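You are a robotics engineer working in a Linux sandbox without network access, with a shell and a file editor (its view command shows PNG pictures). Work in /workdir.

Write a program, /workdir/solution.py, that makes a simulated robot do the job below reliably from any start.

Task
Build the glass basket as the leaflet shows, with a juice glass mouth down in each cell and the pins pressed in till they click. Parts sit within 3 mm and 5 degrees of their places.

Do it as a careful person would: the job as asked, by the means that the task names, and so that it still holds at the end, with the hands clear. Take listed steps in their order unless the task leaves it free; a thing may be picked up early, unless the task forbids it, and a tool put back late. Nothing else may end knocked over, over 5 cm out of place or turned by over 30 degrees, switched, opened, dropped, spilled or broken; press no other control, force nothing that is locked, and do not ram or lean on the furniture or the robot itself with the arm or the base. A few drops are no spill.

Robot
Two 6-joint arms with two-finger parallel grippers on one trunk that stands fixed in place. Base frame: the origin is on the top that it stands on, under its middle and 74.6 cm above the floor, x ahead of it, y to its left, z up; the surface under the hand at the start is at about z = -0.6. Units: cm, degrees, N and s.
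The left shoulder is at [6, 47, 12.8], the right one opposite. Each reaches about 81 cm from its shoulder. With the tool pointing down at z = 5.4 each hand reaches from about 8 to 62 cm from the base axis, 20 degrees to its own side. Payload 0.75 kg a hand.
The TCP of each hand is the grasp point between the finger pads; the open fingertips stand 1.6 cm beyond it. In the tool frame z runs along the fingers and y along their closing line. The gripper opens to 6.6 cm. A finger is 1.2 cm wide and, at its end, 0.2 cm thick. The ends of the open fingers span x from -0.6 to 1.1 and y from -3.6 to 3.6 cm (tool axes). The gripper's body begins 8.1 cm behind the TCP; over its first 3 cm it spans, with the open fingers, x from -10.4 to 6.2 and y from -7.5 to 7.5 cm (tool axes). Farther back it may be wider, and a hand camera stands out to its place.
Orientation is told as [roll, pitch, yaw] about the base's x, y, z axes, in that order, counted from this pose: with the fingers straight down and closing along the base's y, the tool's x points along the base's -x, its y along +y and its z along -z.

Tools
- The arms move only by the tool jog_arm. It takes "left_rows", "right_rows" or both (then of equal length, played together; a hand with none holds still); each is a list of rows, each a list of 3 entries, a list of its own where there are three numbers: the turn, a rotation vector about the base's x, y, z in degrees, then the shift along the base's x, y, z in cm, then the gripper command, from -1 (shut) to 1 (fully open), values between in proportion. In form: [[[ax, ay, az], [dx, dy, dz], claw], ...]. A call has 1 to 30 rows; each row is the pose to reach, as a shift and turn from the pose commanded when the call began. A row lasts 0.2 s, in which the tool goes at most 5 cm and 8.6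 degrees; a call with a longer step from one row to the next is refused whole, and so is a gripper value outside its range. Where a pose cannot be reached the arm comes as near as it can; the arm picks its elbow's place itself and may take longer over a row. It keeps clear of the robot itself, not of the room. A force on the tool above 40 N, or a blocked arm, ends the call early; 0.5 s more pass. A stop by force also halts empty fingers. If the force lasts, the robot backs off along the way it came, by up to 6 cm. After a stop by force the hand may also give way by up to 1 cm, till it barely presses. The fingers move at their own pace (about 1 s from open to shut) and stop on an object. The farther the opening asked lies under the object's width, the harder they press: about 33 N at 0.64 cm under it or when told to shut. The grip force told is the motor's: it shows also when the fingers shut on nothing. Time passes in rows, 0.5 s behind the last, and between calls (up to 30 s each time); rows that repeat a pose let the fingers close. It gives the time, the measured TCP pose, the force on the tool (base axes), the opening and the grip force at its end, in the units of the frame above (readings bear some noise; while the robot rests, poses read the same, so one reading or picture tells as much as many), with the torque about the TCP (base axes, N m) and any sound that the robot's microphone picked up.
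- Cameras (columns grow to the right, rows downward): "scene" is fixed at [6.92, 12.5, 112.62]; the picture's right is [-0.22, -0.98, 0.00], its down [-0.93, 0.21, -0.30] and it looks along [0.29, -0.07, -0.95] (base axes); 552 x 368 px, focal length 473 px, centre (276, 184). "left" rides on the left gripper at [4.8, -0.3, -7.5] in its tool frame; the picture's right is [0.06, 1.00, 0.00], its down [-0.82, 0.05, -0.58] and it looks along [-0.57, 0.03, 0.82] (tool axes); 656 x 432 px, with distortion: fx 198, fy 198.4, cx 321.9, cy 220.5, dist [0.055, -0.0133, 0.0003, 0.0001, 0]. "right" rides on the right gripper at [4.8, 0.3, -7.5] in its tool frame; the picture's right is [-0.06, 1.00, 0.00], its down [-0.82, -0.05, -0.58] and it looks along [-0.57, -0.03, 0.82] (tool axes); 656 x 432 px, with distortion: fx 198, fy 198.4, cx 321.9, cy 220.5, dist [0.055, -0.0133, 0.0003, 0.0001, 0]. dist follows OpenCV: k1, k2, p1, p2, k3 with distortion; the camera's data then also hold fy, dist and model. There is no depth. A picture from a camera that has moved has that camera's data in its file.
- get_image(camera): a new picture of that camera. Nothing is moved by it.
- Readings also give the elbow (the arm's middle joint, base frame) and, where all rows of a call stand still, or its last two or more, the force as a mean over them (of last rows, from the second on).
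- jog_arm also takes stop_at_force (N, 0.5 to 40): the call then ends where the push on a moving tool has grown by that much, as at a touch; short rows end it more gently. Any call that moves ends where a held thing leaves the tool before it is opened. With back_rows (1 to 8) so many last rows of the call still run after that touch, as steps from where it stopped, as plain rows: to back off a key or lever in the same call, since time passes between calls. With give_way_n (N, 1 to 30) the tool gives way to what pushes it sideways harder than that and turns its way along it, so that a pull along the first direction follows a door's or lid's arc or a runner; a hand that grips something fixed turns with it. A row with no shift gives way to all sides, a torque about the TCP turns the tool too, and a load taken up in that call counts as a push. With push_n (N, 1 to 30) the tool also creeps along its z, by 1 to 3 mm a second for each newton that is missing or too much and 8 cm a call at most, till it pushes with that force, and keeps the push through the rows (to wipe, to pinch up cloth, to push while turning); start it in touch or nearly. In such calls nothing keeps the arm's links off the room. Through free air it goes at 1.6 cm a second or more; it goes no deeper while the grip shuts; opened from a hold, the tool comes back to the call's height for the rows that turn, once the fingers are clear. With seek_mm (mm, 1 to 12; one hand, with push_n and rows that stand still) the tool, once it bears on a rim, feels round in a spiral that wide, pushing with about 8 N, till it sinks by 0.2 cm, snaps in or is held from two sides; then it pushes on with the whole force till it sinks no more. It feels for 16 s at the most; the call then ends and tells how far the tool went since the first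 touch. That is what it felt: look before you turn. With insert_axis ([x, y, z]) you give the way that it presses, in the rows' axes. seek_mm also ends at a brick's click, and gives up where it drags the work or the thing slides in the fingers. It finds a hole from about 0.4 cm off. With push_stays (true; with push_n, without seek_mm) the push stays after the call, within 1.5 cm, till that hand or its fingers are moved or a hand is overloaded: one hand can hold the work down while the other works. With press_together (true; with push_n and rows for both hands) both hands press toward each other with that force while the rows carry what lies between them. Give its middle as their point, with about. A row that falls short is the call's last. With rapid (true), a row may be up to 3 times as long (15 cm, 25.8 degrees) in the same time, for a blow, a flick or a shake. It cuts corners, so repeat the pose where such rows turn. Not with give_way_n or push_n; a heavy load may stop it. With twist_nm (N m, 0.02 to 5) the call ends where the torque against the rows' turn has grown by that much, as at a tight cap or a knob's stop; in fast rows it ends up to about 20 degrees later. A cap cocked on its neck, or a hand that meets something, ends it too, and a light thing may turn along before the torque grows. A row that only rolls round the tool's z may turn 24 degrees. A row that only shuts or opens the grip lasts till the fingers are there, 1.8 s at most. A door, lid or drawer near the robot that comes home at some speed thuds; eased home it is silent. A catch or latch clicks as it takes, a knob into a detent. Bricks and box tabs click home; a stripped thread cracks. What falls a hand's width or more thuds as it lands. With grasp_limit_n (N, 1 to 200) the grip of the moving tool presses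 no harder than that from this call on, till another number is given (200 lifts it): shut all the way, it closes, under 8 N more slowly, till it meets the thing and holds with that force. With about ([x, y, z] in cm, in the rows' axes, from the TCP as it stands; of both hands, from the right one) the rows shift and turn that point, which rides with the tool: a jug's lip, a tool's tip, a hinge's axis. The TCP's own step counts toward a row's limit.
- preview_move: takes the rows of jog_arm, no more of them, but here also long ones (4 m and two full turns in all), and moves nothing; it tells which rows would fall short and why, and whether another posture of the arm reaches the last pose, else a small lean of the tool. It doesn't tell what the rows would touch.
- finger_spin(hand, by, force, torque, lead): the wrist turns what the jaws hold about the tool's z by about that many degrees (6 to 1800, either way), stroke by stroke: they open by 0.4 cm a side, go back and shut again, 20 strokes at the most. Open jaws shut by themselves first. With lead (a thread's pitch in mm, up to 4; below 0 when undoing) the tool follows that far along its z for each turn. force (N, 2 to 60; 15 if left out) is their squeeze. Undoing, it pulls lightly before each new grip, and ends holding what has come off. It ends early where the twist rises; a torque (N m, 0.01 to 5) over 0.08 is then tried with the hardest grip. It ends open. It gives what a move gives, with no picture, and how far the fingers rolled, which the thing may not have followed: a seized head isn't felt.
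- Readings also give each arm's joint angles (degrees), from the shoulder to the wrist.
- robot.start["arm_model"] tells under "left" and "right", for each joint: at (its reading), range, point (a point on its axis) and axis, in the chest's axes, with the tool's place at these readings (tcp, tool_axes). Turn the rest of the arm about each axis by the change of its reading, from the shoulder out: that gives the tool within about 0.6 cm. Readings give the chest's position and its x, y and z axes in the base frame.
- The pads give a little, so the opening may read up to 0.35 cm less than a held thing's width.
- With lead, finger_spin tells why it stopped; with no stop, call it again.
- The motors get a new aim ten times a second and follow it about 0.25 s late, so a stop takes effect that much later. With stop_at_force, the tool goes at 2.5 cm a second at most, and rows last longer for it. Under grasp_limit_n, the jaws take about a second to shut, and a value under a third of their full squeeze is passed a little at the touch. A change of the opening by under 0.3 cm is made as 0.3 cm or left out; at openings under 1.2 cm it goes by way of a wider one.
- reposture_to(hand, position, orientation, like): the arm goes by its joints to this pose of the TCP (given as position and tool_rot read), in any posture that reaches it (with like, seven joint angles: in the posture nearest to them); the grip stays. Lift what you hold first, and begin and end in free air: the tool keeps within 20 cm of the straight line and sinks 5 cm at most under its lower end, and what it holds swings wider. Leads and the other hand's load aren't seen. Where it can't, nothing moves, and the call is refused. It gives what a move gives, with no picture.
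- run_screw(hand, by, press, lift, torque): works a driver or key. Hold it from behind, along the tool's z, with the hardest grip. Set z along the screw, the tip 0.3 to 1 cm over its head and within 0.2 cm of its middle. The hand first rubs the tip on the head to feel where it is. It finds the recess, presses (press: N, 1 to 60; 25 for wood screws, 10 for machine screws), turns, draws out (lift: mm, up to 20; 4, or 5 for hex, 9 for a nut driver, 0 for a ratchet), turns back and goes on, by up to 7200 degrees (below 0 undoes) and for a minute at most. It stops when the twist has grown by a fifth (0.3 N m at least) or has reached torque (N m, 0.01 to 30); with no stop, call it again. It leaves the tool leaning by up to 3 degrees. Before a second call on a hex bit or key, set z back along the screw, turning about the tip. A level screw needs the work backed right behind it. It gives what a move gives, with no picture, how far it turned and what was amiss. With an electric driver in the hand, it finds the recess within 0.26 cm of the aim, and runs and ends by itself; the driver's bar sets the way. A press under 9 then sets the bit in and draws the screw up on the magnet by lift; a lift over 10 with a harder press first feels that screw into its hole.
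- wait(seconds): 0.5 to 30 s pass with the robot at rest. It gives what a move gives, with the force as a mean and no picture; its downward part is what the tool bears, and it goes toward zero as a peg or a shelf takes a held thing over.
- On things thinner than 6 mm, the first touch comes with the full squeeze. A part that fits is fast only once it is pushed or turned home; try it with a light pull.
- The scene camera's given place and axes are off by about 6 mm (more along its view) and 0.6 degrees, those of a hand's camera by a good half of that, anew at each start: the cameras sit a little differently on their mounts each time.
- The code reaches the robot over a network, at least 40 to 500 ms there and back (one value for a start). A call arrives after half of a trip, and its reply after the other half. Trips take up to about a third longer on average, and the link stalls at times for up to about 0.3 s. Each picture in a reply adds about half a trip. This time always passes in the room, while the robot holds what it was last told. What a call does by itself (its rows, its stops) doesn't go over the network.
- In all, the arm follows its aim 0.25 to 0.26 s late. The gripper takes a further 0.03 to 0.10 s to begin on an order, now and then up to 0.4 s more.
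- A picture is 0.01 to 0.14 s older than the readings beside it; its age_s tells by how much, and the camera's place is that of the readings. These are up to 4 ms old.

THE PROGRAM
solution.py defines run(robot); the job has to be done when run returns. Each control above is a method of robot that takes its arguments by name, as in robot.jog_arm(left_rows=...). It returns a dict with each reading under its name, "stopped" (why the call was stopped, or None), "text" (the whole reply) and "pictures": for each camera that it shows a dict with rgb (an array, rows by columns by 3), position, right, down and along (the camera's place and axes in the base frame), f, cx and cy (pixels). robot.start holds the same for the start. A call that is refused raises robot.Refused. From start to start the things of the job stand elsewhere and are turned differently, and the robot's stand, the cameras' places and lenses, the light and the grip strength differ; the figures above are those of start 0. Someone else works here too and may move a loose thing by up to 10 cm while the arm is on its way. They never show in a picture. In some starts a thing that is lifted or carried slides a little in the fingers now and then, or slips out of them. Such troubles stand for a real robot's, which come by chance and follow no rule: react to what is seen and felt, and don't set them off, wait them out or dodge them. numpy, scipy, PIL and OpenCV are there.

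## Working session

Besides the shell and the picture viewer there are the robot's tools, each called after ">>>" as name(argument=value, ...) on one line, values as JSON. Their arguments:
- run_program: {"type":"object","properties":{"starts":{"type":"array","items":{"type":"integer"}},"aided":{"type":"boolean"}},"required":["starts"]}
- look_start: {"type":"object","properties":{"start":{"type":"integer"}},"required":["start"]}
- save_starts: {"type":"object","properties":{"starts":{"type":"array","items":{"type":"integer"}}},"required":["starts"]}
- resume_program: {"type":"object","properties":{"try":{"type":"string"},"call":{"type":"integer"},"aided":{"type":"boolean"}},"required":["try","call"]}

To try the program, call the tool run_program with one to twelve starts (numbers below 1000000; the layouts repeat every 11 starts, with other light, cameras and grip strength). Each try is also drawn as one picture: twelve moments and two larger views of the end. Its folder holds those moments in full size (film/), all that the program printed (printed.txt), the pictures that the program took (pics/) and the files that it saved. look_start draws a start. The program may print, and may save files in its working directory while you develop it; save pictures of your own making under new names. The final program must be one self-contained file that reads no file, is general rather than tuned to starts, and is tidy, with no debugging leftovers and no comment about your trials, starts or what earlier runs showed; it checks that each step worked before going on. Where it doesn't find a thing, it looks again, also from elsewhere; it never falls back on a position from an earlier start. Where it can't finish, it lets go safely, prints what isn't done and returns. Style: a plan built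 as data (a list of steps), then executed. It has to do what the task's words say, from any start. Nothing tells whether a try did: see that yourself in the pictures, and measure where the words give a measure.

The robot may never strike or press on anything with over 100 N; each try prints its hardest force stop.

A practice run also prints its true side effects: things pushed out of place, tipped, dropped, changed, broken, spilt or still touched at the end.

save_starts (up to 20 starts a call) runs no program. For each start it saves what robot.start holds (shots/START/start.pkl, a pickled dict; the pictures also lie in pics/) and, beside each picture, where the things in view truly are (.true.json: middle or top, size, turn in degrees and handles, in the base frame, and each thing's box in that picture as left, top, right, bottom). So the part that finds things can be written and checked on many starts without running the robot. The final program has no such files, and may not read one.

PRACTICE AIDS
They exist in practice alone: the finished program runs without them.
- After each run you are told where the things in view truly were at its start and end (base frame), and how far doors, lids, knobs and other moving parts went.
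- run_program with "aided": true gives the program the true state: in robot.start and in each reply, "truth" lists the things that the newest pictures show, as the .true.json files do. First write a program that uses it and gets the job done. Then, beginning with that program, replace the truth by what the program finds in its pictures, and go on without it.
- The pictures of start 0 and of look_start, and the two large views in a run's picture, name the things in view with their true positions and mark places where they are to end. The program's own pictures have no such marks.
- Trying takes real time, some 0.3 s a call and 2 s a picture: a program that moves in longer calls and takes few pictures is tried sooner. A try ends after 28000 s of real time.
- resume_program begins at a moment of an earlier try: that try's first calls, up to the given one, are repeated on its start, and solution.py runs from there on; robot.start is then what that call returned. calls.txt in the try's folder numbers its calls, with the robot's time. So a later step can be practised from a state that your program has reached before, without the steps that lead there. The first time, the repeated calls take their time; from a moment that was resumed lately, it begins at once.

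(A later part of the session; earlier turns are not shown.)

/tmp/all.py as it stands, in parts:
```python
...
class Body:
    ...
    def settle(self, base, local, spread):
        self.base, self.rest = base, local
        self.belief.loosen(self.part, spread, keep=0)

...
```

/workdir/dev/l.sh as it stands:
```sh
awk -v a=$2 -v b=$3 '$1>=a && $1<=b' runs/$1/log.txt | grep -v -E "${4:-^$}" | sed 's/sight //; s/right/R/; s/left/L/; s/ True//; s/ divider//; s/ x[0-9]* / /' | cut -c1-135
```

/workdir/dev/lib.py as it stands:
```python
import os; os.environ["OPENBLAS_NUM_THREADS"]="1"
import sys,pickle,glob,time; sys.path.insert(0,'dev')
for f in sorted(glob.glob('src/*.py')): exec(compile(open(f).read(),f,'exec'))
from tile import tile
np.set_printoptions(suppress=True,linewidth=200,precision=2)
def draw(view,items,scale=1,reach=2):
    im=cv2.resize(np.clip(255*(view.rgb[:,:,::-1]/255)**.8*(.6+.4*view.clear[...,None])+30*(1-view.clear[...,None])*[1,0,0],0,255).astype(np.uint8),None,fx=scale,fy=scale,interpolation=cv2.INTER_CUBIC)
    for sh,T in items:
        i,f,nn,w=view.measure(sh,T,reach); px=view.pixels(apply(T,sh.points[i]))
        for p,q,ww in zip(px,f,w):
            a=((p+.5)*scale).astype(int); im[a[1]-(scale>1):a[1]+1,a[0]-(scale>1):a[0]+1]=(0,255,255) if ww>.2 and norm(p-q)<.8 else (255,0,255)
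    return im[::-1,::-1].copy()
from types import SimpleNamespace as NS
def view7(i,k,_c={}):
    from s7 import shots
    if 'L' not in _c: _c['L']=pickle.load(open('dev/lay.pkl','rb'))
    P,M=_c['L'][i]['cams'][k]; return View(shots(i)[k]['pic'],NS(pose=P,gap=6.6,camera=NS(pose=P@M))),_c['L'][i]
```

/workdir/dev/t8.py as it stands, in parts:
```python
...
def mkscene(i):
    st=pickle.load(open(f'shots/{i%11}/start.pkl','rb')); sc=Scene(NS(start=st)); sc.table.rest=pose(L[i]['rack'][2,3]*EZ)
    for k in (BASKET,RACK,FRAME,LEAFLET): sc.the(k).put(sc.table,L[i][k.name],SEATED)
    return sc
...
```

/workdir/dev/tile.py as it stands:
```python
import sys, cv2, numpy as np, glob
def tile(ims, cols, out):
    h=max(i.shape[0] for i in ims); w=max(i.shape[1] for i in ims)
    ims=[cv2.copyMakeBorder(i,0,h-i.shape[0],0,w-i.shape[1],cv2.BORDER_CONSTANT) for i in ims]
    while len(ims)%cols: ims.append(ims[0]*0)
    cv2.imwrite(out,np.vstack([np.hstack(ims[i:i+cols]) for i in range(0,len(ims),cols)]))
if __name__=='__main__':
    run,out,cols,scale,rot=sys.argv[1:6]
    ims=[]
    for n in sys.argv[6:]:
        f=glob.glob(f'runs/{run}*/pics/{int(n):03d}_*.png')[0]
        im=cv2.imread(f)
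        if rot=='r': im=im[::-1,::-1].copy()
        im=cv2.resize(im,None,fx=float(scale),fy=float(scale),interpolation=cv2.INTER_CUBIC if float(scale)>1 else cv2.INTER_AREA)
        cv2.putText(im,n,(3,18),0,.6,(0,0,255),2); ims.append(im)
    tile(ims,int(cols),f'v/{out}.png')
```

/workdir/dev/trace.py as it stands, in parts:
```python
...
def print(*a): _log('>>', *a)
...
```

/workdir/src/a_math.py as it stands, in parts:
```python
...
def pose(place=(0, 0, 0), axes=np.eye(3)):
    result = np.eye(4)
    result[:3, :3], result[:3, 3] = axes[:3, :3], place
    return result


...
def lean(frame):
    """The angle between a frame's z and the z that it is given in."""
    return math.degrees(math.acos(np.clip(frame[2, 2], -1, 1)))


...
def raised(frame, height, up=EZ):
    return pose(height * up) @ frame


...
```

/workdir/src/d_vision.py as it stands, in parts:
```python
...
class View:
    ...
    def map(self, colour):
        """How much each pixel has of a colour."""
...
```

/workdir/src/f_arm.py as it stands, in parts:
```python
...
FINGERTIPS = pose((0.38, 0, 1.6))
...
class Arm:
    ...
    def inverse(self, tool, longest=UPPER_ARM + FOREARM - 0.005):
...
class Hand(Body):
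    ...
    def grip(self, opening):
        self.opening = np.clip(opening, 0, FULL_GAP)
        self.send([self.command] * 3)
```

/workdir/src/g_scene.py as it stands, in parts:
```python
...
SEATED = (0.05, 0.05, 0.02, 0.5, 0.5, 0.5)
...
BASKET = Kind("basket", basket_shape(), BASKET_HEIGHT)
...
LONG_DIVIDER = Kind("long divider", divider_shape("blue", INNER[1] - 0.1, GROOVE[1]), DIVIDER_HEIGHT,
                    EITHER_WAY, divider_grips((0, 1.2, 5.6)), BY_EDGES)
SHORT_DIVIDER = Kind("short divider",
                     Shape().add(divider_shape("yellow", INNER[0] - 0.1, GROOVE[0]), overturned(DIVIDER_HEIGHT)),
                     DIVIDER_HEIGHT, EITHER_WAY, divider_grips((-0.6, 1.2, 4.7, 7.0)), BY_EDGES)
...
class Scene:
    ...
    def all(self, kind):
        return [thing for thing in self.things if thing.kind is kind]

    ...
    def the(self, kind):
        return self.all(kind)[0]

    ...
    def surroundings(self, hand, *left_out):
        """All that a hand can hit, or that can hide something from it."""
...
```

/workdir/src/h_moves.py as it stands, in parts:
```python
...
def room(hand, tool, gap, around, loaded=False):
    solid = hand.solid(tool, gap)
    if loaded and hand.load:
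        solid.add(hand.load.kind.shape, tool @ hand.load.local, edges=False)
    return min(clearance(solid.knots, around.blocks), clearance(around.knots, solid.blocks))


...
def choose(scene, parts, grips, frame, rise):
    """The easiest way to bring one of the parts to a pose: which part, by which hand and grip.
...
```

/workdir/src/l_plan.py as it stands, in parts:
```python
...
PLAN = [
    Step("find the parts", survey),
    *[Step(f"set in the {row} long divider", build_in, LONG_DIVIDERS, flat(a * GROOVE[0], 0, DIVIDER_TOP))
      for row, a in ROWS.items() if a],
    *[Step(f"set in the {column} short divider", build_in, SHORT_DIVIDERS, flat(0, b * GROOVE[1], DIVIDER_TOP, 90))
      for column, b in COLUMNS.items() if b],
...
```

```bash
cd /workdir && sh dev/l.sh 029_start53 76 99 | head -60; ls runs/029_start53/pics | sed -n '38,62p' | tr '\n' ' '; cat dev/show.py
```

```text
76 slide L [30.1 8.32 4.51] off [-.01 .03 .36 -.71 -.48 .25] F [-.3 1 7.6] gap 0.3
77 R pic77 basket 0.70 n733 [.01 .05 -0 -.01 0 -.06] at [33.1 6.11 6.35]
78 L pic78 basket False 0.00 n5 [0 0 0 0 0 0] at [33.1 6.11 6.35]
78 R pic77 long 0.90 n128 [-.01 -.13 -.1 .72 -.11 .06] at [29.8 6.46 5.6]
78 -- riding long 0.06 [-.03 -.14 .04 .02 -.6 .36]
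79 grip L 1.2 1.19 0.1 moved [-.03 .06 -.35 .32 .23 -.05]
80 slide L [30 8.42 9.12] off [.1 .03 .09 -.1 -.2 .25] F [.5 -1.5 -3.5] gap 1.19
81 grip L 6.6 6.59 0.1 moved [.02 -.03 .01 -.02 -.18 -.2]
82 R pic82 basket 0.74 n761 [-0 .01 0 0 0 .02] at [33.1 6.11 6.35]
83 L pic83 basket 0.81 n741 [-.01 .01 -0 .06 0 -.09] at [33.1 6.11 6.35]
83 R pic82 long 0.86 n179 [.08 -.07 -.12 -.04 -.61 .19] at [29.9 6.54 5.44]
83 ++ placed long [.09 -.06 -.12 .05 -.61 .19]
83 -- riding long -0.56 [.08 -.07 -.57 -.04 -.61 .19]
83 == choose short 2.0 L tip [0 -4.7 -1.85] tilt 30 skew 6 from [55 2.9 5.73]
84 travel L [55.6 8.04 9.81] off [.12 -.23 .05 -.93 -.39 -.33] q [-31 51 40 -25 72 69]
85 L pic85 rack 0.60 n653 [0 0 -.02 -.03 -.13 -.04] at [49 3.64 -.67]
85 L pic85 short 0.77 n185 [-.02 -.03 0 -.55 -2.71 -.15] at [55 2.88 5.73]
86 grip L 1.6 1.54 0.2 moved [.06 -.04 -.18 .01 .08 -.16]
87 slide L [55.6 8.01 8.08] off [.05 .12 -.33 .05 .15 -.08] F [13.9 -8.8 .2] gap 1.54
88 slide L [55.5 8.01 5.42] off [-.09 .11 -.1 .14 -.12 .33] F [.5 0 3.3] gap 1.54
89 slide L [55.5 8.01 5.42] off [-.12 -.05 -.01 -.04 .15 -.14] F [-9.4 5.6 .1] gap 1.54
90 slide L [55.5 8.01 5.42] off [-.01 -.13 .12 -.16 .07 -.31] F [-8.8 6.9 -.1] gap 1.54
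91 slide L [55.5 8.01 5.42] off [-.01 -.04 -.09 .04 -.04 -.04] F [12.4 -7.7 -1.2] gap 1.54
92 grip L 0 0.35 24.3 moved [-.04 -.01 -.01 .05 .36 .5]
93 slide L [55.5 7.97 8.73] off [-.38 -.38 -.66 .69 .83 -.31] F [1.7 -2.6 -7] gap 0.32
94 slide L [55.5 7.97 10.2] off [-.29 -.5 -.22 .45 .4 -.39] F [13.6 -9.5 -1.3] gap 0.3
95 ?? TROUBLE the L hand has met something
95 >> Trouble with 'set in the L short': the left hand has met something
96 grip L 0 1.46 23.8 moved [.05 .01 -.05 -.18 -.07 -0]
97 seek R pic97 basket False 0.26 n545 [-6.57 9.63 -0 0 -0 33] at [33.1 6.12 6.35]
98 travel R [30.1 -.44 30.2] off [.26 .13 -.08 .21 .11 -.04] q [63 24 44 -0 90 -2]
99 seek R pic99 basket False 0.30 n242 [-14.8 -9.42 -.04 -.08 -0 30.7] at [33.1 6.12 6.35]
048_left.png 056_right.json 056_right.png 057_left.json 057_left.png 062_right.json 062_right.png 063_left.json 063_left.png 066_left.json 066_left.png 075_right.json 075_right.png 076_left.json 076_left.png 078_right.json 078_right.png 079_left.json 079_left.png 085_right.json 085_right.png 086_left.json 086_left.png 094_right.json 094_right.png """show.py RUN cols scale pic pic[:x0,y0,x1,y1] ... : pictures with the fitted models"""
from lib import *
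import json
KINDS={k.name:k for k in list(globals().values()) if isinstance(k,Kind)}
def loadpic(d,n):
    k=[int(l.split()[0]) for l in open(d+'/calls.txt') if 'get_image' in l].index(n)
    f=sorted((f for f in glob.glob(f'{d}/pics/*.png') if '/000_' not in f),key=lambda f:int(os.path.basename(f).split('_')[0]))[k]; j=json.load(open(f[:-4]+'.json')); j['rgb']=cv2.imread(f)[:,:,::-1].copy(); return j
def viewof(d,e): return View(loadpic(d,e['n']),NS(pose=e['tool'],gap=e['gap'],camera=NS(pose=e['camera'])))
def modelof(e):
    sh=Shape().add(KINDS[e['kind']].shape)
    if 'blocks' in e: return sh.add(NS(blocks=e['blocks'],knots=np.zeros((0,3))),inv(e['prior']),edges=False)
    for k,P in e['all']: sh.add(KINDS[k].shape,inv(e['pose'])@P,edges=False)
    return sh
def rundir(r): return sorted(glob.glob(f'runs/{r}') or glob.glob(f'runs/{r}*'))[-1]
if __name__=='__main__':
    if os.path.exists('v/a.png'): os.remove('v/a.png')
    d=rundir(sys.argv[1]); F=pickle.load(open(d+'/trace.pkl','rb'))['fits']; sc=int(sys.argv[3]); ims=[]
    for a in sys.argv[4:]:
        raw=a[0]=='r'; a=a.lstrip('r'); n=int(a.split(':')[0]); E=[e for e in F if e['n']==n]
        if E and not raw:
            v=viewof(d,E[-1]); im=draw(v,[(modelof(e),E[-1]['camera']@inv(e['camera'])@e['pose']) for e in E],sc)
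        else: im=cv2.resize((255*(loadpic(d,n)['rgb'][::-1,::-1,::-1]/255)**.8).astype(np.uint8),None,fx=sc,fy=sc,interpolation=cv2.INTER_CUBIC)
        if ':' in a: x0,y0,x1,y1=[int(x)*sc for x in a.split(':')[1].split(',')]; im=im[y0:y1,x0:x1].copy()
        cv2.putText(im,str(n),(3,18),0,.6,(0,0,255),2); ims.append(im)
    tile(ims,int(sys.argv[2]),'v/a.png')
```

View /workdir/runs/029_start53/film.png

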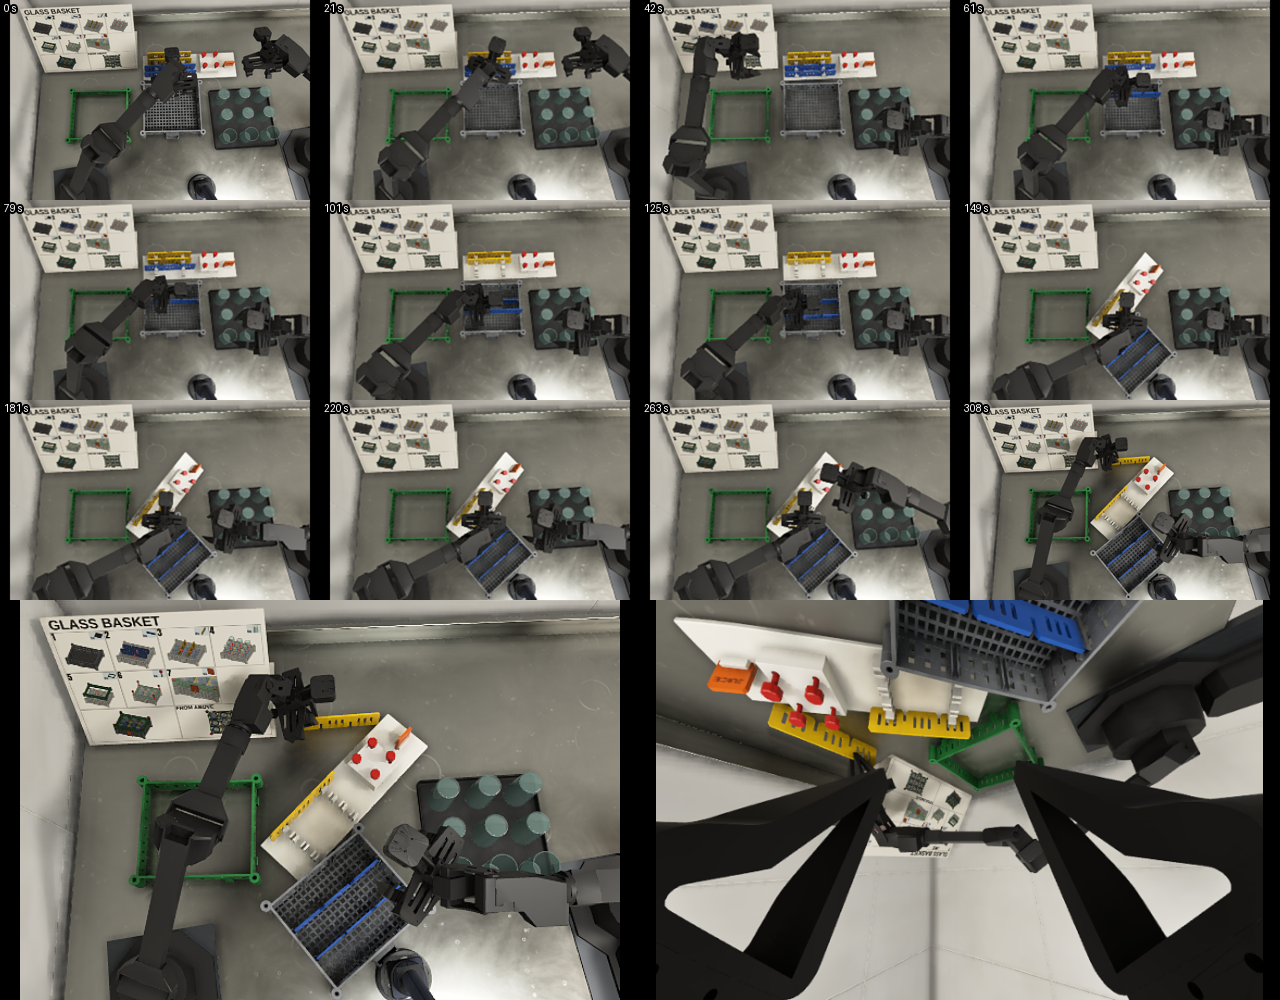

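```bash
cd /workdir && sed -n '90,99p' runs/029_start53/calls.txt | cut -c1-150; cat > solution.py <<'EOF'
def run(robot):
    for c in ("left","right","scene"):
        robot.get_image(camera=c)
    print({k:v for k,v in robot.start.items() if k.startswith('left_')})
EOF
```

```text
90 137.4 s jog_arm
91 138.3 s jog_arm
92 139.9 s jog_arm
93 141.7 s jog_arm
94 143.1 s jog_arm
95 148.7 s jog_arm
96 149.8 s jog_arm
97 149.9 s get_image
98 155.5 s jog_arm
99 155.5 s get_image
```

>>> resume_program(try="029_start53", call=94)

```text
start 53: the program ran to its end; ended at 143 s after 3 calls; force stops 0; side effects: gr short is still touched; picture: runs/030_start53/film.png
truly, at the start (base frame, cm): 
truly, at the end (base frame, cm): 
{'left_position': [55.24, 7.33, 9.89], 'left_tool_rot': [4.9, -28.4, -96.4], 'left_ft_force': [13.8, -9.8, -2.5], 'left_wrist_torque': [0.19, 0.32, -0.16], 'left_finger_gap': 0.3, 'left_finger_force': 23.8, 'left_joint angles': [31.7, 51.4, 0.0, 37.7, 23.9, 74.6, -66.6], 'left_elbow': [29.09, 32.68, 26.9]}
```

```bash
cd /workdir && ls runs/030_start53/pics | tail -8; python3 - <<'EOF'
import cv2,glob,numpy as np
fs=sorted(glob.glob('runs/030_start53/pics/*.png'))[-3:]
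ims=[]
for f in fs:
    im=cv2.imread(f)
    if 'scene' in f: im=cv2.resize(im[40:184,190:409],(656,432),interpolation=cv2.INTER_CUBIC)
    else: im=im[::-1,::-1]
    ims.append(im)
r=[i for i,f in zip(ims,fs) if 'right' in f][0]
ims.append(cv2.resize(r[100:244,437:656],(656,432),interpolation=cv2.INTER_CUBIC))
cv2.imwrite('v/a.png',np.vstack([np.hstack(ims[:2]),np.hstack(ims[2:])]))
EOF
```

```text
117_left.json
117_left.png
118_right.json
118_right.png
119_scene.json
119_scene.png
```

View /workdir/v/a.png

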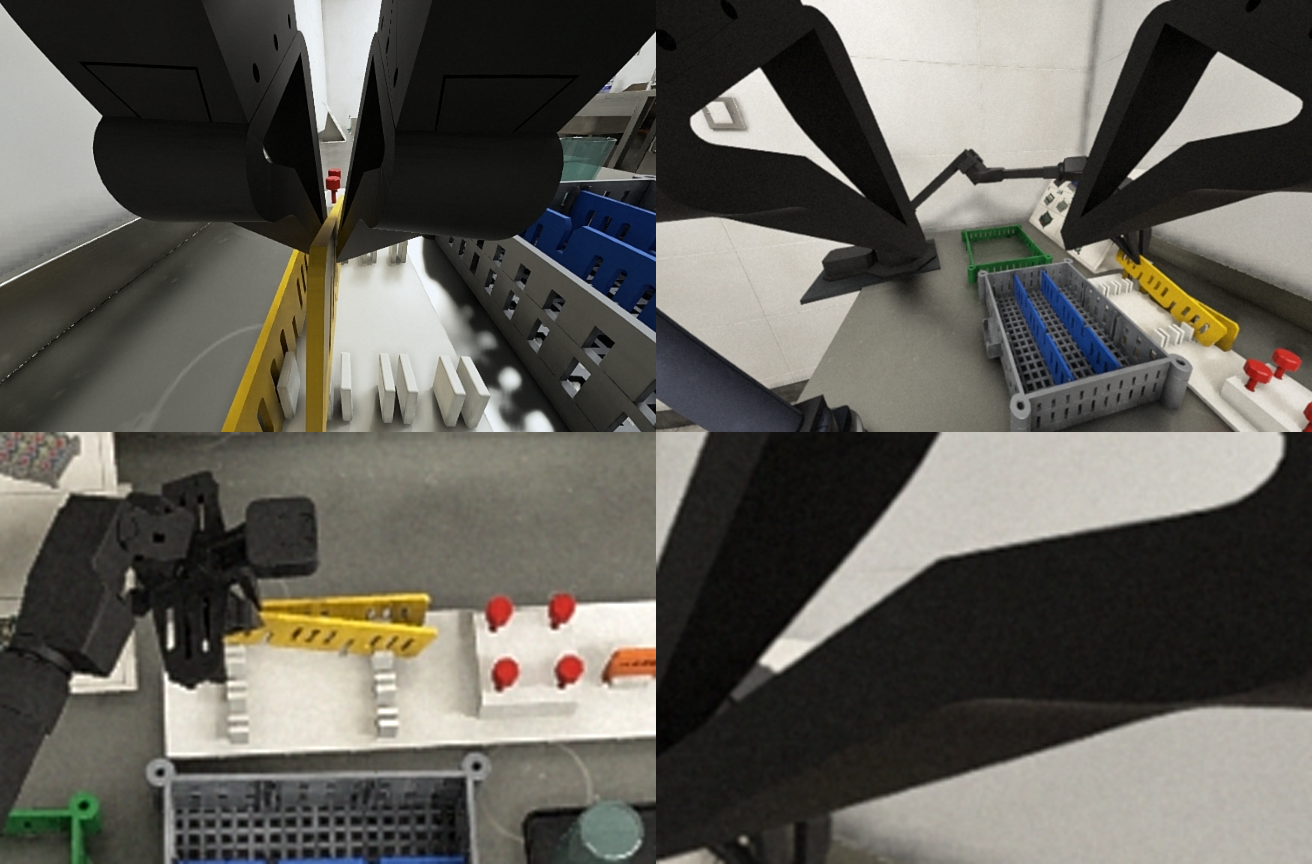

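```bash
cd /workdir; cat > dev/s3.py <<'EOF'
import re,glob,numpy as np,sys,collections
V=lambda s:[np.array([float(x) for x in m.split()]) for m in re.findall(r'\[([-\d. e]+)\]',s)]
R=[]
for f in sorted(sum((glob.glob(f'runs/{r}*/log.txt') for r in sys.argv[1:]),[])):
    cur=None
    for l in open(f):
        w=l.split()
        if '== choose' in l:
            cur=None
            if 'divider' in l:
                cur=dict(run=f.split('/')[1],n=w[0],kind=w[3],side=w[6][0],off=-V(l)[0][1],tilt=int(w[w.index('tilt')+1]),skew=int(w[w.index('skew')+1]),lag=[],st=0,pitch=0,cost=w[5]); R.append(cur)
        elif cur:
            if w[1]=='travel' and cur['st']==0: cur['el']=V(l)[2][2]
            if w[1]=='grip' and w[3]=='0' and cur['st']==0: cur['st']=1
            elif w[1]=='slide' and cur['st']==1: cur['lag'].append(V(l)[1][2])
            elif w[1]=='travel' and cur['st']==1: cur['st']=2
            elif w[1]=='sight' and 'divider' in l and cur['st']==2:
                d=V(l)[0]; cur['pitch']=d[3] if cur['kind']=='long' else d[4]; cur['st']=3
G=collections.defaultdict(list)
for r in R: G[(r['side'],abs(r['skew']),r['off'])].append(r)
for k in sorted(G):
    g=G[k]; print(k,len(g),'lagged',sum(len(r['lag'])>1 for r in g),'pitch',np.sort([round(abs(r['pitch']),1) for r in g])[::-1][:7],'elbow',np.percentile([r.get('el',0) for r in g],[0,50,100]),'layouts',sorted({int(r['run'].split('start')[1])%11 for r in g}))
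EOF
python3 dev/s3.py 015 016 017 018 020 025 029; cat dev/t8.py
```

```text
('l', 0, np.float64(-0.6)) 9 lagged 0 pitch [2.6 0.9 0.7 0.7 0.6 0.6 0.3] elbow [33. 54. 97.] layouts [2, 3, 4, 8]
('l', 0, np.float64(-0.0)) 19 lagged 2 pitch [1.3 0.6 0.5 0.4 0.4 0.3 0.3] elbow [39. 62. 76.] layouts [3, 4, 8]
('l', 0, np.float64(1.2)) 34 lagged 5 pitch [4.6 3.5 0.6 0.5 0.5 0.4 0.4] elbow [31. 43. 48.] layouts [0, 1, 3, 4, 5, 6, 7, 8, 9, 10]
('l', 0, np.float64(1.83)) 1 lagged 0 pitch [0.4] elbow [74. 74. 74.] layouts [8]
('l', 0, np.float64(7.0)) 2 lagged 0 pitch [0.7 0.4] elbow [42.  42.5 43. ] layouts [1]
('l', 3, np.float64(-0.6)) 3 lagged 0 pitch [2.  0.6 0.3] elbow [27. 29. 30.] layouts [3]
('l', 3, np.float64(1.2)) 34 lagged 0 pitch [6.9 3.6 2.5 2.4 0.8 0.7 0.7] elbow [30.  41.5 51. ] layouts [0, 1, 3, 4, 5, 6, 7, 9, 10]
('l', 3, np.float64(4.7)) 1 lagged 0 pitch [0.6] elbow [39. 39. 39.] layouts [4]
('l', 3, np.float64(5.6)) 9 lagged 0 pitch [0.7 0.7 0.5 0.5 0.4 0.4 0.3] elbow [34. 40. 64.] layouts [0, 1, 2, 7]
('l', 3, np.float64(7.0)) 5 lagged 1 pitch [11.6  2.1  0.5  0.4  0.2] elbow [30. 32. 39.] layouts [5, 7]
('l', 4, np.float64(-0.6)) 3 lagged 0 pitch [6.3 1.  1. ] elbow [33. 40. 41.] layouts [3, 10]
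('l', 4, np.float64(1.2)) 4 lagged 0 pitch [6.4 1.5 0.4 0.1] elbow [35.  37.5 44. ] layouts [0, 2, 5, 7]
('l', 4, np.float64(4.7)) 1 lagged 0 pitch [13.2] elbow [36. 36. 36.] layouts [9]
('l', 4, np.float64(7.0)) 1 lagged 0 pitch [0.3] elbow [40. 40. 40.] layouts [5]
('l', 6, np.float64(1.2)) 3 lagged 0 pitch [3.1 2.2 2. ] elbow [33. 33. 34.] layouts [6]
('l', 6, np.float64(4.7)) 2 lagged 2 pitch [14.9  0. ] elbow [40. 40. 40.] layouts [9]
('l', 6, np.float64(7.0)) 2 lagged 0 pitch [2.7 0. ] elbow [68.  81.5 95. ] layouts [1, 3]
('l', 8, np.float64(-0.6)) 1 lagged 0 pitch [1.6] elbow [26. 26. 26.] layouts [10]
('l', 8, np.float64(1.2)) 1 lagged 0 pitch [2.3] elbow [31. 31. 31.] layouts [2]
('l', 8, np.float64(4.7)) 1 lagged 0 pitch [19.] elbow [38. 38. 38.] layouts [7]
('l', 9, np.float64(-0.6)) 2 lagged 0 pitch [4.1 3.1] elbow [32. 32. 32.] layouts [4, 10]
('l', 9, np.float64(7.0)) 1 lagged 0 pitch [0] elbow [64. 64. 64.] layouts [1]
('r', 0, np.float64(-5.97)) 1 lagged 0 pitch [0] elbow [70. 70. 70.] layouts [0]
('r', 0, np.float64(-1.78)) 1 lagged 0 pitch [0] elbow [51. 51. 51.] layouts [0]
('r', 0, np.float64(5.98)) 1 lagged 0 pitch [0] elbow [112. 112. 112.] layouts [0]
('r', 0, np.float64(7.0)) 10 lagged 1 pitch [1.6 0.4 0.4 0.4 0.2 0.2 0.2] elbow [36.  41.5 43. ] layouts [0, 5, 7, 9]
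('r', 3, np.float64(1.2)) 9 lagged 0 pitch [8.4 0.7 0.5 0.3 0.2 0.2 0.1] elbow [32. 37. 52.] layouts [2]
('r', 3, np.float64(7.0)) 2 lagged 0 pitch [0.5 0. ] elbow [33. 34. 35.] layouts [0]
('r', 4, np.float64(-0.6)) 2 lagged 0 pitch [0.8 0.5] elbow [40. 42. 44.] layouts [2]
('r', 4, np.float64(4.7)) 2 lagged 0 pitch [4.4 1.3] elbow [37.  39.5 42. ] layouts [0, 5]
('r', 4, np.float64(7.0)) 2 lagged 0 pitch [11.2  3.6] elbow [38. 41. 44.] layouts [0, 9]
('r', 6, np.float64(7.0)) 1 lagged 0 pitch [1.] elbow [56. 56. 56.] layouts [0]
('r', 9, np.float64(1.2)) 1 lagged 0 pitch [9.5] elbow [36. 36. 36.] layouts [9]
('r', 9, np.float64(7.0)) 2 lagged 2 pitch [13.5 11.2] elbow [32.  32.5 33. ] layouts [10]
from lib import *
L=pickle.load(open('dev/lay2.pkl','rb'))
def mkscene(i):
    st=pickle.load(open(f'shots/{i%11}/start.pkl','rb')); sc=Scene(NS(start=st)); sc.table.rest=pose(L[i]['rack'][2,3]*EZ)
    for k in (BASKET,RACK,FRAME,LEAFLET): sc.the(k).put(sc.table,L[i][k.name],SEATED)
    return sc
if __name__=='__main__':
  for i in range(12):
    sc=mkscene(i); B=sc.the(BASKET); B.rest=pose((*map(float,sys.argv[1:3]),0))@B.rest; print(i,end=' ')
    for n in range(40):
        st=next((s for s in PLAN if s.job and s.label not in sc.done),None)
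        if not st: break
        sc.done.add(st.label); j=st.job; P=st.place; b=sc.the(j.base)
        if j.kind is GLASS:
            h=sc.left if P[1,3]>1 else sc.right; bl=sc.surroundings(None)
            c,t=min((g.cost+best_turn(h,GLASS,B.pose@P,g.tool,5.5,11,bl)[0],180-lean(g.tool)) for g in GLASS.grips)
            if c>1.5: print(f'| gl {c:.1f} t{t:.0f}',end=' ')
            sc.add(GLASS,B,P,SEATED); continue
        try:
            if st.action is press_home: w=choose(sc,[min(sc.all(PIN),key=lambda p:norm((p.local-P)[:3,3]))],PRESS_GRIPS,b.pose@P,3)
            else: w=choose(sc,sc.all(PIN) if j.kind is PIN else sc.loose(j.kind),j.kind.grips,raised(b.pose@P,j.drop),j.stops[0]-j.drop); sc.done.discard(w.part.built_by)
        except Trouble: print('| XXX',j.kind.name,end=''); continue
        tip=w.grip.tool@FINGERTIPS
        if w.cost-4*(st.action is press_home)>1.5: print(f'| {j.kind.name[:2]}{"*"*bool(w.part.built_by)} {w.cost:.1f}{w.hand.side[0]} t{180-lean(tip):.0f} s{w.grip.skew}',end=' ')
        w.part.settle(b,raised(P,j.stops[-1]),SEATED); w.part.built_by=st.label
    print()
```

```bash
cd /workdir && cat dev/lib.py | head -12; nproc; cat > dev/t10.py <<'EOF'
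from lib import *
import t8
from multiprocessing import Pool
if not os.path.exists('dev/lay3.pkl'):
    S={}
    for f in sorted(glob.glob('runs/02[059]*/trace.pkl')):
        e=next(e for e in pickle.load(open(f,'rb'))['fits'] if 'divider' in e['kind'])
        S[int(f.split('start')[1].split('/')[0])]={k:P for k,P in e['all']}
    pickle.dump(S,open('dev/lay3.pkl','wb'))
S=t8.L=pickle.load(open('dev/lay3.pkl','rb'))
def one(i):
    sc=t8.mkscene(i); B=sc.the(BASKET); out=[]
    for part,st in zip(sc.all(LONG_DIVIDER)+sc.all(SHORT_DIVIDER),PLAN[1:5]):
        j=st.job
        if j.kind is SHORT_DIVIDER:
            s=f'{i%11:2d}/{i:3d} '
            for lim in (0,3,12):
                try:
                    w=choose(sc,[part],[g for g in j.kind.grips if abs(g.skew)<=lim],raised(B.pose@st.place,j.drop),j.stops[0]-j.drop); tip=w.grip.tool@FINGERTIPS; T=part.pose@w.tool
                    s+=f'| {w.cost:4.1f}{w.hand.side[0]} o{-tip[1,3]:4.1f} t{180-lean(tip):.0f} s{w.grip.skew:2d} e{w.hand.arm.inverse(T)[2]:.0f}>{w.hand.arm.inverse(raised(T,3.4))[2]:.0f} r{room(w.hand,T,1.6,sc.surroundings(None,part)):.1f}'
                except Trouble: s+='| XXX'
            out.append(s)
        part.settle(B,st.place,SEATED); part.built_by=st.label
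    return '\n'.join(out)
if __name__=='__main__':
    K=sorted([k for k in S if k>=33],key=lambda k:(k%11,k))
    print('\n'.join(Pool().map(one,K)))
EOF
OMP_NUM_THREADS=1 python3 dev/t10.py
```

```text
import os; os.environ["OPENBLAS_NUM_THREADS"]="1"
import sys,pickle,glob,time; sys.path.insert(0,'dev')
for f in sorted(glob.glob('src/*.py')): exec(compile(open(f).read(),f,'exec'))
from tile import tile
np.set_printoptions(suppress=True,linewidth=200,precision=2)
def draw(view,items,scale=1,reach=2):
    im=cv2.resize(np.clip(255*(view.rgb[:,:,::-1]/255)**.8*(.6+.4*view.clear[...,None])+30*(1-view.clear[...,None])*[1,0,0],0,255).astype(np.uint8),None,fx=scale,fy=scale,interpolation=cv2.INTER_CUBIC)
    for sh,T in items:
        i,f,nn,w=view.measure(sh,T,reach); px=view.pixels(apply(T,sh.points[i]))
        for p,q,ww in zip(px,f,w):
            a=((p+.5)*scale).astype(int); im[a[1]-(scale>1):a[1]+1,a[0]-(scale>1):a[0]+1]=(0,255,255) if ww>.2 and norm(p-q)<.8 else (255,0,255)
    return im[::-1,::-1].copy()
2
 0/ 33 |  1.7r o 7.0 t30 s 0 e42>37 r0.6|  1.7r o 7.0 t30 s 0 e42>37 r0.6|  1.7r o 7.0 t30 s 0 e42>37 r0.6
 0/ 33 | 15.4r o 7.0 t46 s 0 e42>38 r-0.3|  2.4r o 7.0 t38 s-3 e39>33 r0.7|  2.4r o 7.0 t38 s-3 e39>33 r0.7
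 0/ 44 |  1.6r o 7.0 t30 s 0 e44>39 r0.6|  1.6r o 7.0 t30 s 0 e44>39 r0.6|  1.6r o 7.0 t30 s 0 e44>39 r0.6
 0/ 44 |  3.6r o 7.0 t38 s 0 e34>29 r0.7|  2.3r o 7.0 t38 s-3 e41>36 r0.7|  2.3r o 7.0 t38 s-3 e41>36 r0.7
 1/ 34 |  1.4l o 7.0 t20 s 0 e48>43 r0.6|  1.2l o 1.2 t30 s 3 e45>40 r0.5|  1.2l o 1.2 t30 s 3 e45>40 r0.5
 1/ 34 |  1.6l o 7.0 t30 s 0 e47>43 r0.5|  1.6l o-0.6 t46 s 3 e45>41 r1.8|  1.6l o-0.6 t46 s 3 e45>41 r1.8
 1/ 45 |  1.4l o 7.0 t20 s 0 e48>43 r0.6|  1.2l o 1.2 t30 s 3 e45>41 r0.5|  1.2l o 1.2 t30 s 3 e45>41 r0.5
 1/ 45 |  1.5l o 7.0 t30 s 0 e48>44 r0.7|  1.5l o 7.0 t30 s 0 e48>44 r0.7|  1.5l o 7.0 t30 s 0 e48>44 r0.7
 2/ 35 |  1.4r o 7.0 t30 s 0 e57>53 r0.6|  1.4r o 1.2 t30 s-3 e41>36 r0.5|  1.4r o 1.2 t30 s-3 e41>36 r0.5
 2/ 35 |  1.7r o 7.0 t30 s 0 e42>37 r0.7|  1.7r o 7.0 t30 s 0 e42>37 r0.7|  1.7r o 7.0 t30 s 0 e42>37 r0.7
 2/ 46 |  1.4r o 7.0 t30 s 0 e57>54 r0.6|  1.3r o 1.2 t30 s-3 e42>37 r0.5|  1.3r o 1.2 t30 s-3 e42>37 r0.5
 2/ 46 |  1.7r o 7.0 t30 s 0 e43>38 r0.7|  1.7r o 7.0 t30 s 0 e43>38 r0.7|  1.7r o 7.0 t30 s 0 e43>38 r0.7
 3/ 36 |  1.6l o 4.7 t20 s 0 e45>39 r0.4|  1.1l o 4.7 t20 s 3 e50>45 r0.5|  1.1l o 4.7 t20 s 3 e50>45 r0.5
 3/ 36 |  5.6r o 7.0 t38 s 0 e34>28 r0.7|  1.5l o-0.6 t38 s 3 e37>32 r0.6|  1.5l o-0.6 t38 s 3 e37>32 r0.6
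 3/ 47 |  1.6l o 4.7 t20 s 0 e44>39 r0.4|  1.1l o 4.7 t20 s 3 e49>45 r0.5|  1.1l o 4.7 t20 s 3 e49>45 r0.5
 3/ 47 |  3.4r o 7.0 t38 s 0 e34>29 r0.7|  2.3r o 7.0 t38 s-3 e40>35 r0.7|  1.9l o-0.6 t38 s 6 e42>38 r1.0
 4/ 37 |  0.3l o-0.6 t20 s 0 e60>57 r0.6|  0.3l o-0.6 t20 s 0 e60>57 r0.6|  0.3l o-0.6 t20 s 0 e60>57 r0.6
 4/ 37 |  0.3l o 1.2 t20 s 0 e54>50 r2.3|  0.3l o 1.2 t20 s 0 e54>50 r2.3|  0.3l o 1.2 t20 s 0 e54>50 r2.3
 4/ 48 |  3.2l o 4.7 t30 s 0 e38>31 r0.3|  1.9l o 4.7 t30 s 3 e44>39 r0.4|  1.9l o 4.7 t30 s 3 e44>39 r0.4
 4/ 48 | XXX| XXX|  4.1l o-0.6 t46 s 9 e34>29 r1.2
 4/125 |  0.3l o-0.6 t20 s 0 e60>57 r0.6|  0.3l o-0.6 t20 s 0 e60>57 r0.6|  0.3l o-0.6 t20 s 0 e60>57 r0.6
 4/125 |  0.3l o 1.2 t20 s 0 e54>50 r2.3|  0.3l o 1.2 t20 s 0 e54>50 r2.3|  0.3l o 1.2 t20 s 0 e54>50 r2.3
 5/ 38 |  1.5r o 7.0 t30 s 0 e47>42 r0.6|  1.5r o 7.0 t30 s 0 e47>42 r0.6|  1.5r o 7.0 t30 s 0 e47>42 r0.6
 5/ 38 |  2.2l o 7.0 t38 s 0 e38>33 r0.7|  2.1l o 7.0 t38 s 3 e43>39 r0.7|  2.1l o 7.0 t38 s 3 e43>39 r0.7
 5/ 49 |  1.5r o 7.0 t30 s 0 e47>43 r0.6|  1.5r o 7.0 t30 s 0 e47>43 r0.6|  1.5r o 7.0 t30 s 0 e47>43 r0.6
 5/ 49 |  2.2l o 7.0 t38 s 0 e38>33 r0.7|  2.1l o 7.0 t38 s 3 e44>39 r0.7|  2.1l o 7.0 t38 s 3 e44>39 r0.7
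 6/ 39 |  1.6l o 7.0 t20 s 0 e42>36 r0.6|  1.5l o 1.2 t30 s 3 e39>34 r0.5|  1.5l o 1.2 t30 s 3 e39>34 r0.5
 6/ 39 | XXX|  9.3l o 1.2 t38 s 3 e33>27 r0.3|  2.2l o 1.2 t38 s 6 e39>34 r0.7
 6/ 50 |  1.7l o 7.0 t20 s 0 e42>36 r0.5|  1.5l o 1.2 t30 s 3 e39>34 r0.5|  1.5l o 1.2 t30 s 3 e39>34 r0.5
 6/ 50 | XXX|  9.0l o 1.2 t38 s 3 e33>27 r0.3|  2.2l o 1.2 t38 s 6 e39>34 r0.7
 7/ 40 |  4.1l o 7.0 t46 s 0 e39>35 r0.6|  2.4l o 7.0 t38 s 3 e38>33 r0.6|  2.4l o 7.0 t38 s 3 e38>33 r0.6
 7/ 40 |  1.8r o 7.0 t38 s 0 e48>45 r0.7|  1.8r o 7.0 t38 s 0 e48>45 r0.7|  1.8r o 7.0 t38 s 0 e48>45 r0.7
 7/ 51 |  4.2l o 7.0 t46 s 0 e38>34 r0.6|  2.5l o 7.0 t38 s 3 e37>32 r0.6|  2.5l o 7.0 t38 s 3 e37>32 r0.6
 7/ 51 |  1.8r o 7.0 t38 s 0 e48>44 r0.7|  1.8r o 7.0 t38 s 0 e48>44 r0.7|  1.8r o 7.0 t38 s 0 e48>44 r0.7
 8/ 41 |  0.3l o 1.2 t20 s 0 e50>46 r0.6|  0.3l o 1.2 t20 s 0 e50>46 r0.6|  0.3l o 1.2 t20 s 0 e50>46 r0.6
 8/ 41 |  0.6l o-0.6 t30 s 0 e44>40 r1.5|  0.6l o-0.6 t30 s 0 e44>40 r1.5|  0.6l o-0.6 t30 s 0 e44>40 r1.5
 8/ 52 |  0.3l o 1.2 t20 s 0 e49>45 r0.6|  0.3l o 1.2 t20 s 0 e49>45 r0.6|  0.3l o 1.2 t20 s 0 e49>45 r0.6
 8/ 52 |  0.6l o-0.6 t30 s 0 e43>38 r1.7|  0.6l o-0.6 t30 s 0 e43>38 r1.7|  0.6l o-0.6 t30 s 0 e43>38 r1.7
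 9/ 42 |  7.7l o 4.7 t38 s 0 e43>39 r-0.1|  2.0l o 4.7 t30 s 3 e41>35 r0.4|  2.0l o 4.7 t30 s 6 e46>42 r0.5
 9/ 42 |  1.9r o 7.0 t38 s 0 e44>40 r0.7|  1.9r o 7.0 t38 s 0 e44>40 r0.7|  1.9r o 7.0 t38 s 0 e44>40 r0.7
 9/ 53 |  7.3l o 4.7 t30 s 0 e34>27 r0.3|  2.0l o 4.7 t30 s 3 e41>36 r0.4|  2.0l o 4.7 t30 s 6 e47>42 r0.5
 9/ 53 |  1.9r o 7.0 t38 s 0 e44>39 r0.7|  1.9r o 7.0 t38 s 0 e44>39 r0.7|  1.9r o 7.0 t38 s 0 e44>39 r0.7
10/ 43 |  2.0r o 7.0 t38 s 0 e41>37 r0.6|  1.4l o 1.2 t30 s 3 e40>35 r0.5|  1.4l o 1.2 t30 s 3 e40>35 r0.5
10/ 43 | XXX| 13.3r o 7.0 t46 s-3 e35>30 r-0.2|  4.4r o 7.0 t38 s-9 e38>32 r0.9
10/ 54 |  2.0r o 7.0 t38 s 0 e42>38 r0.6|  1.3l o 1.2 t30 s 3 e41>36 r0.5|  1.3l o 1.2 t30 s 3 e41>36 r0.5
10/ 54 | XXX| 13.3r o 7.0 t46 s-3 e36>31 r-0.2|  3.4l o-0.6 t38 s 9 e38>33 r0.6
```

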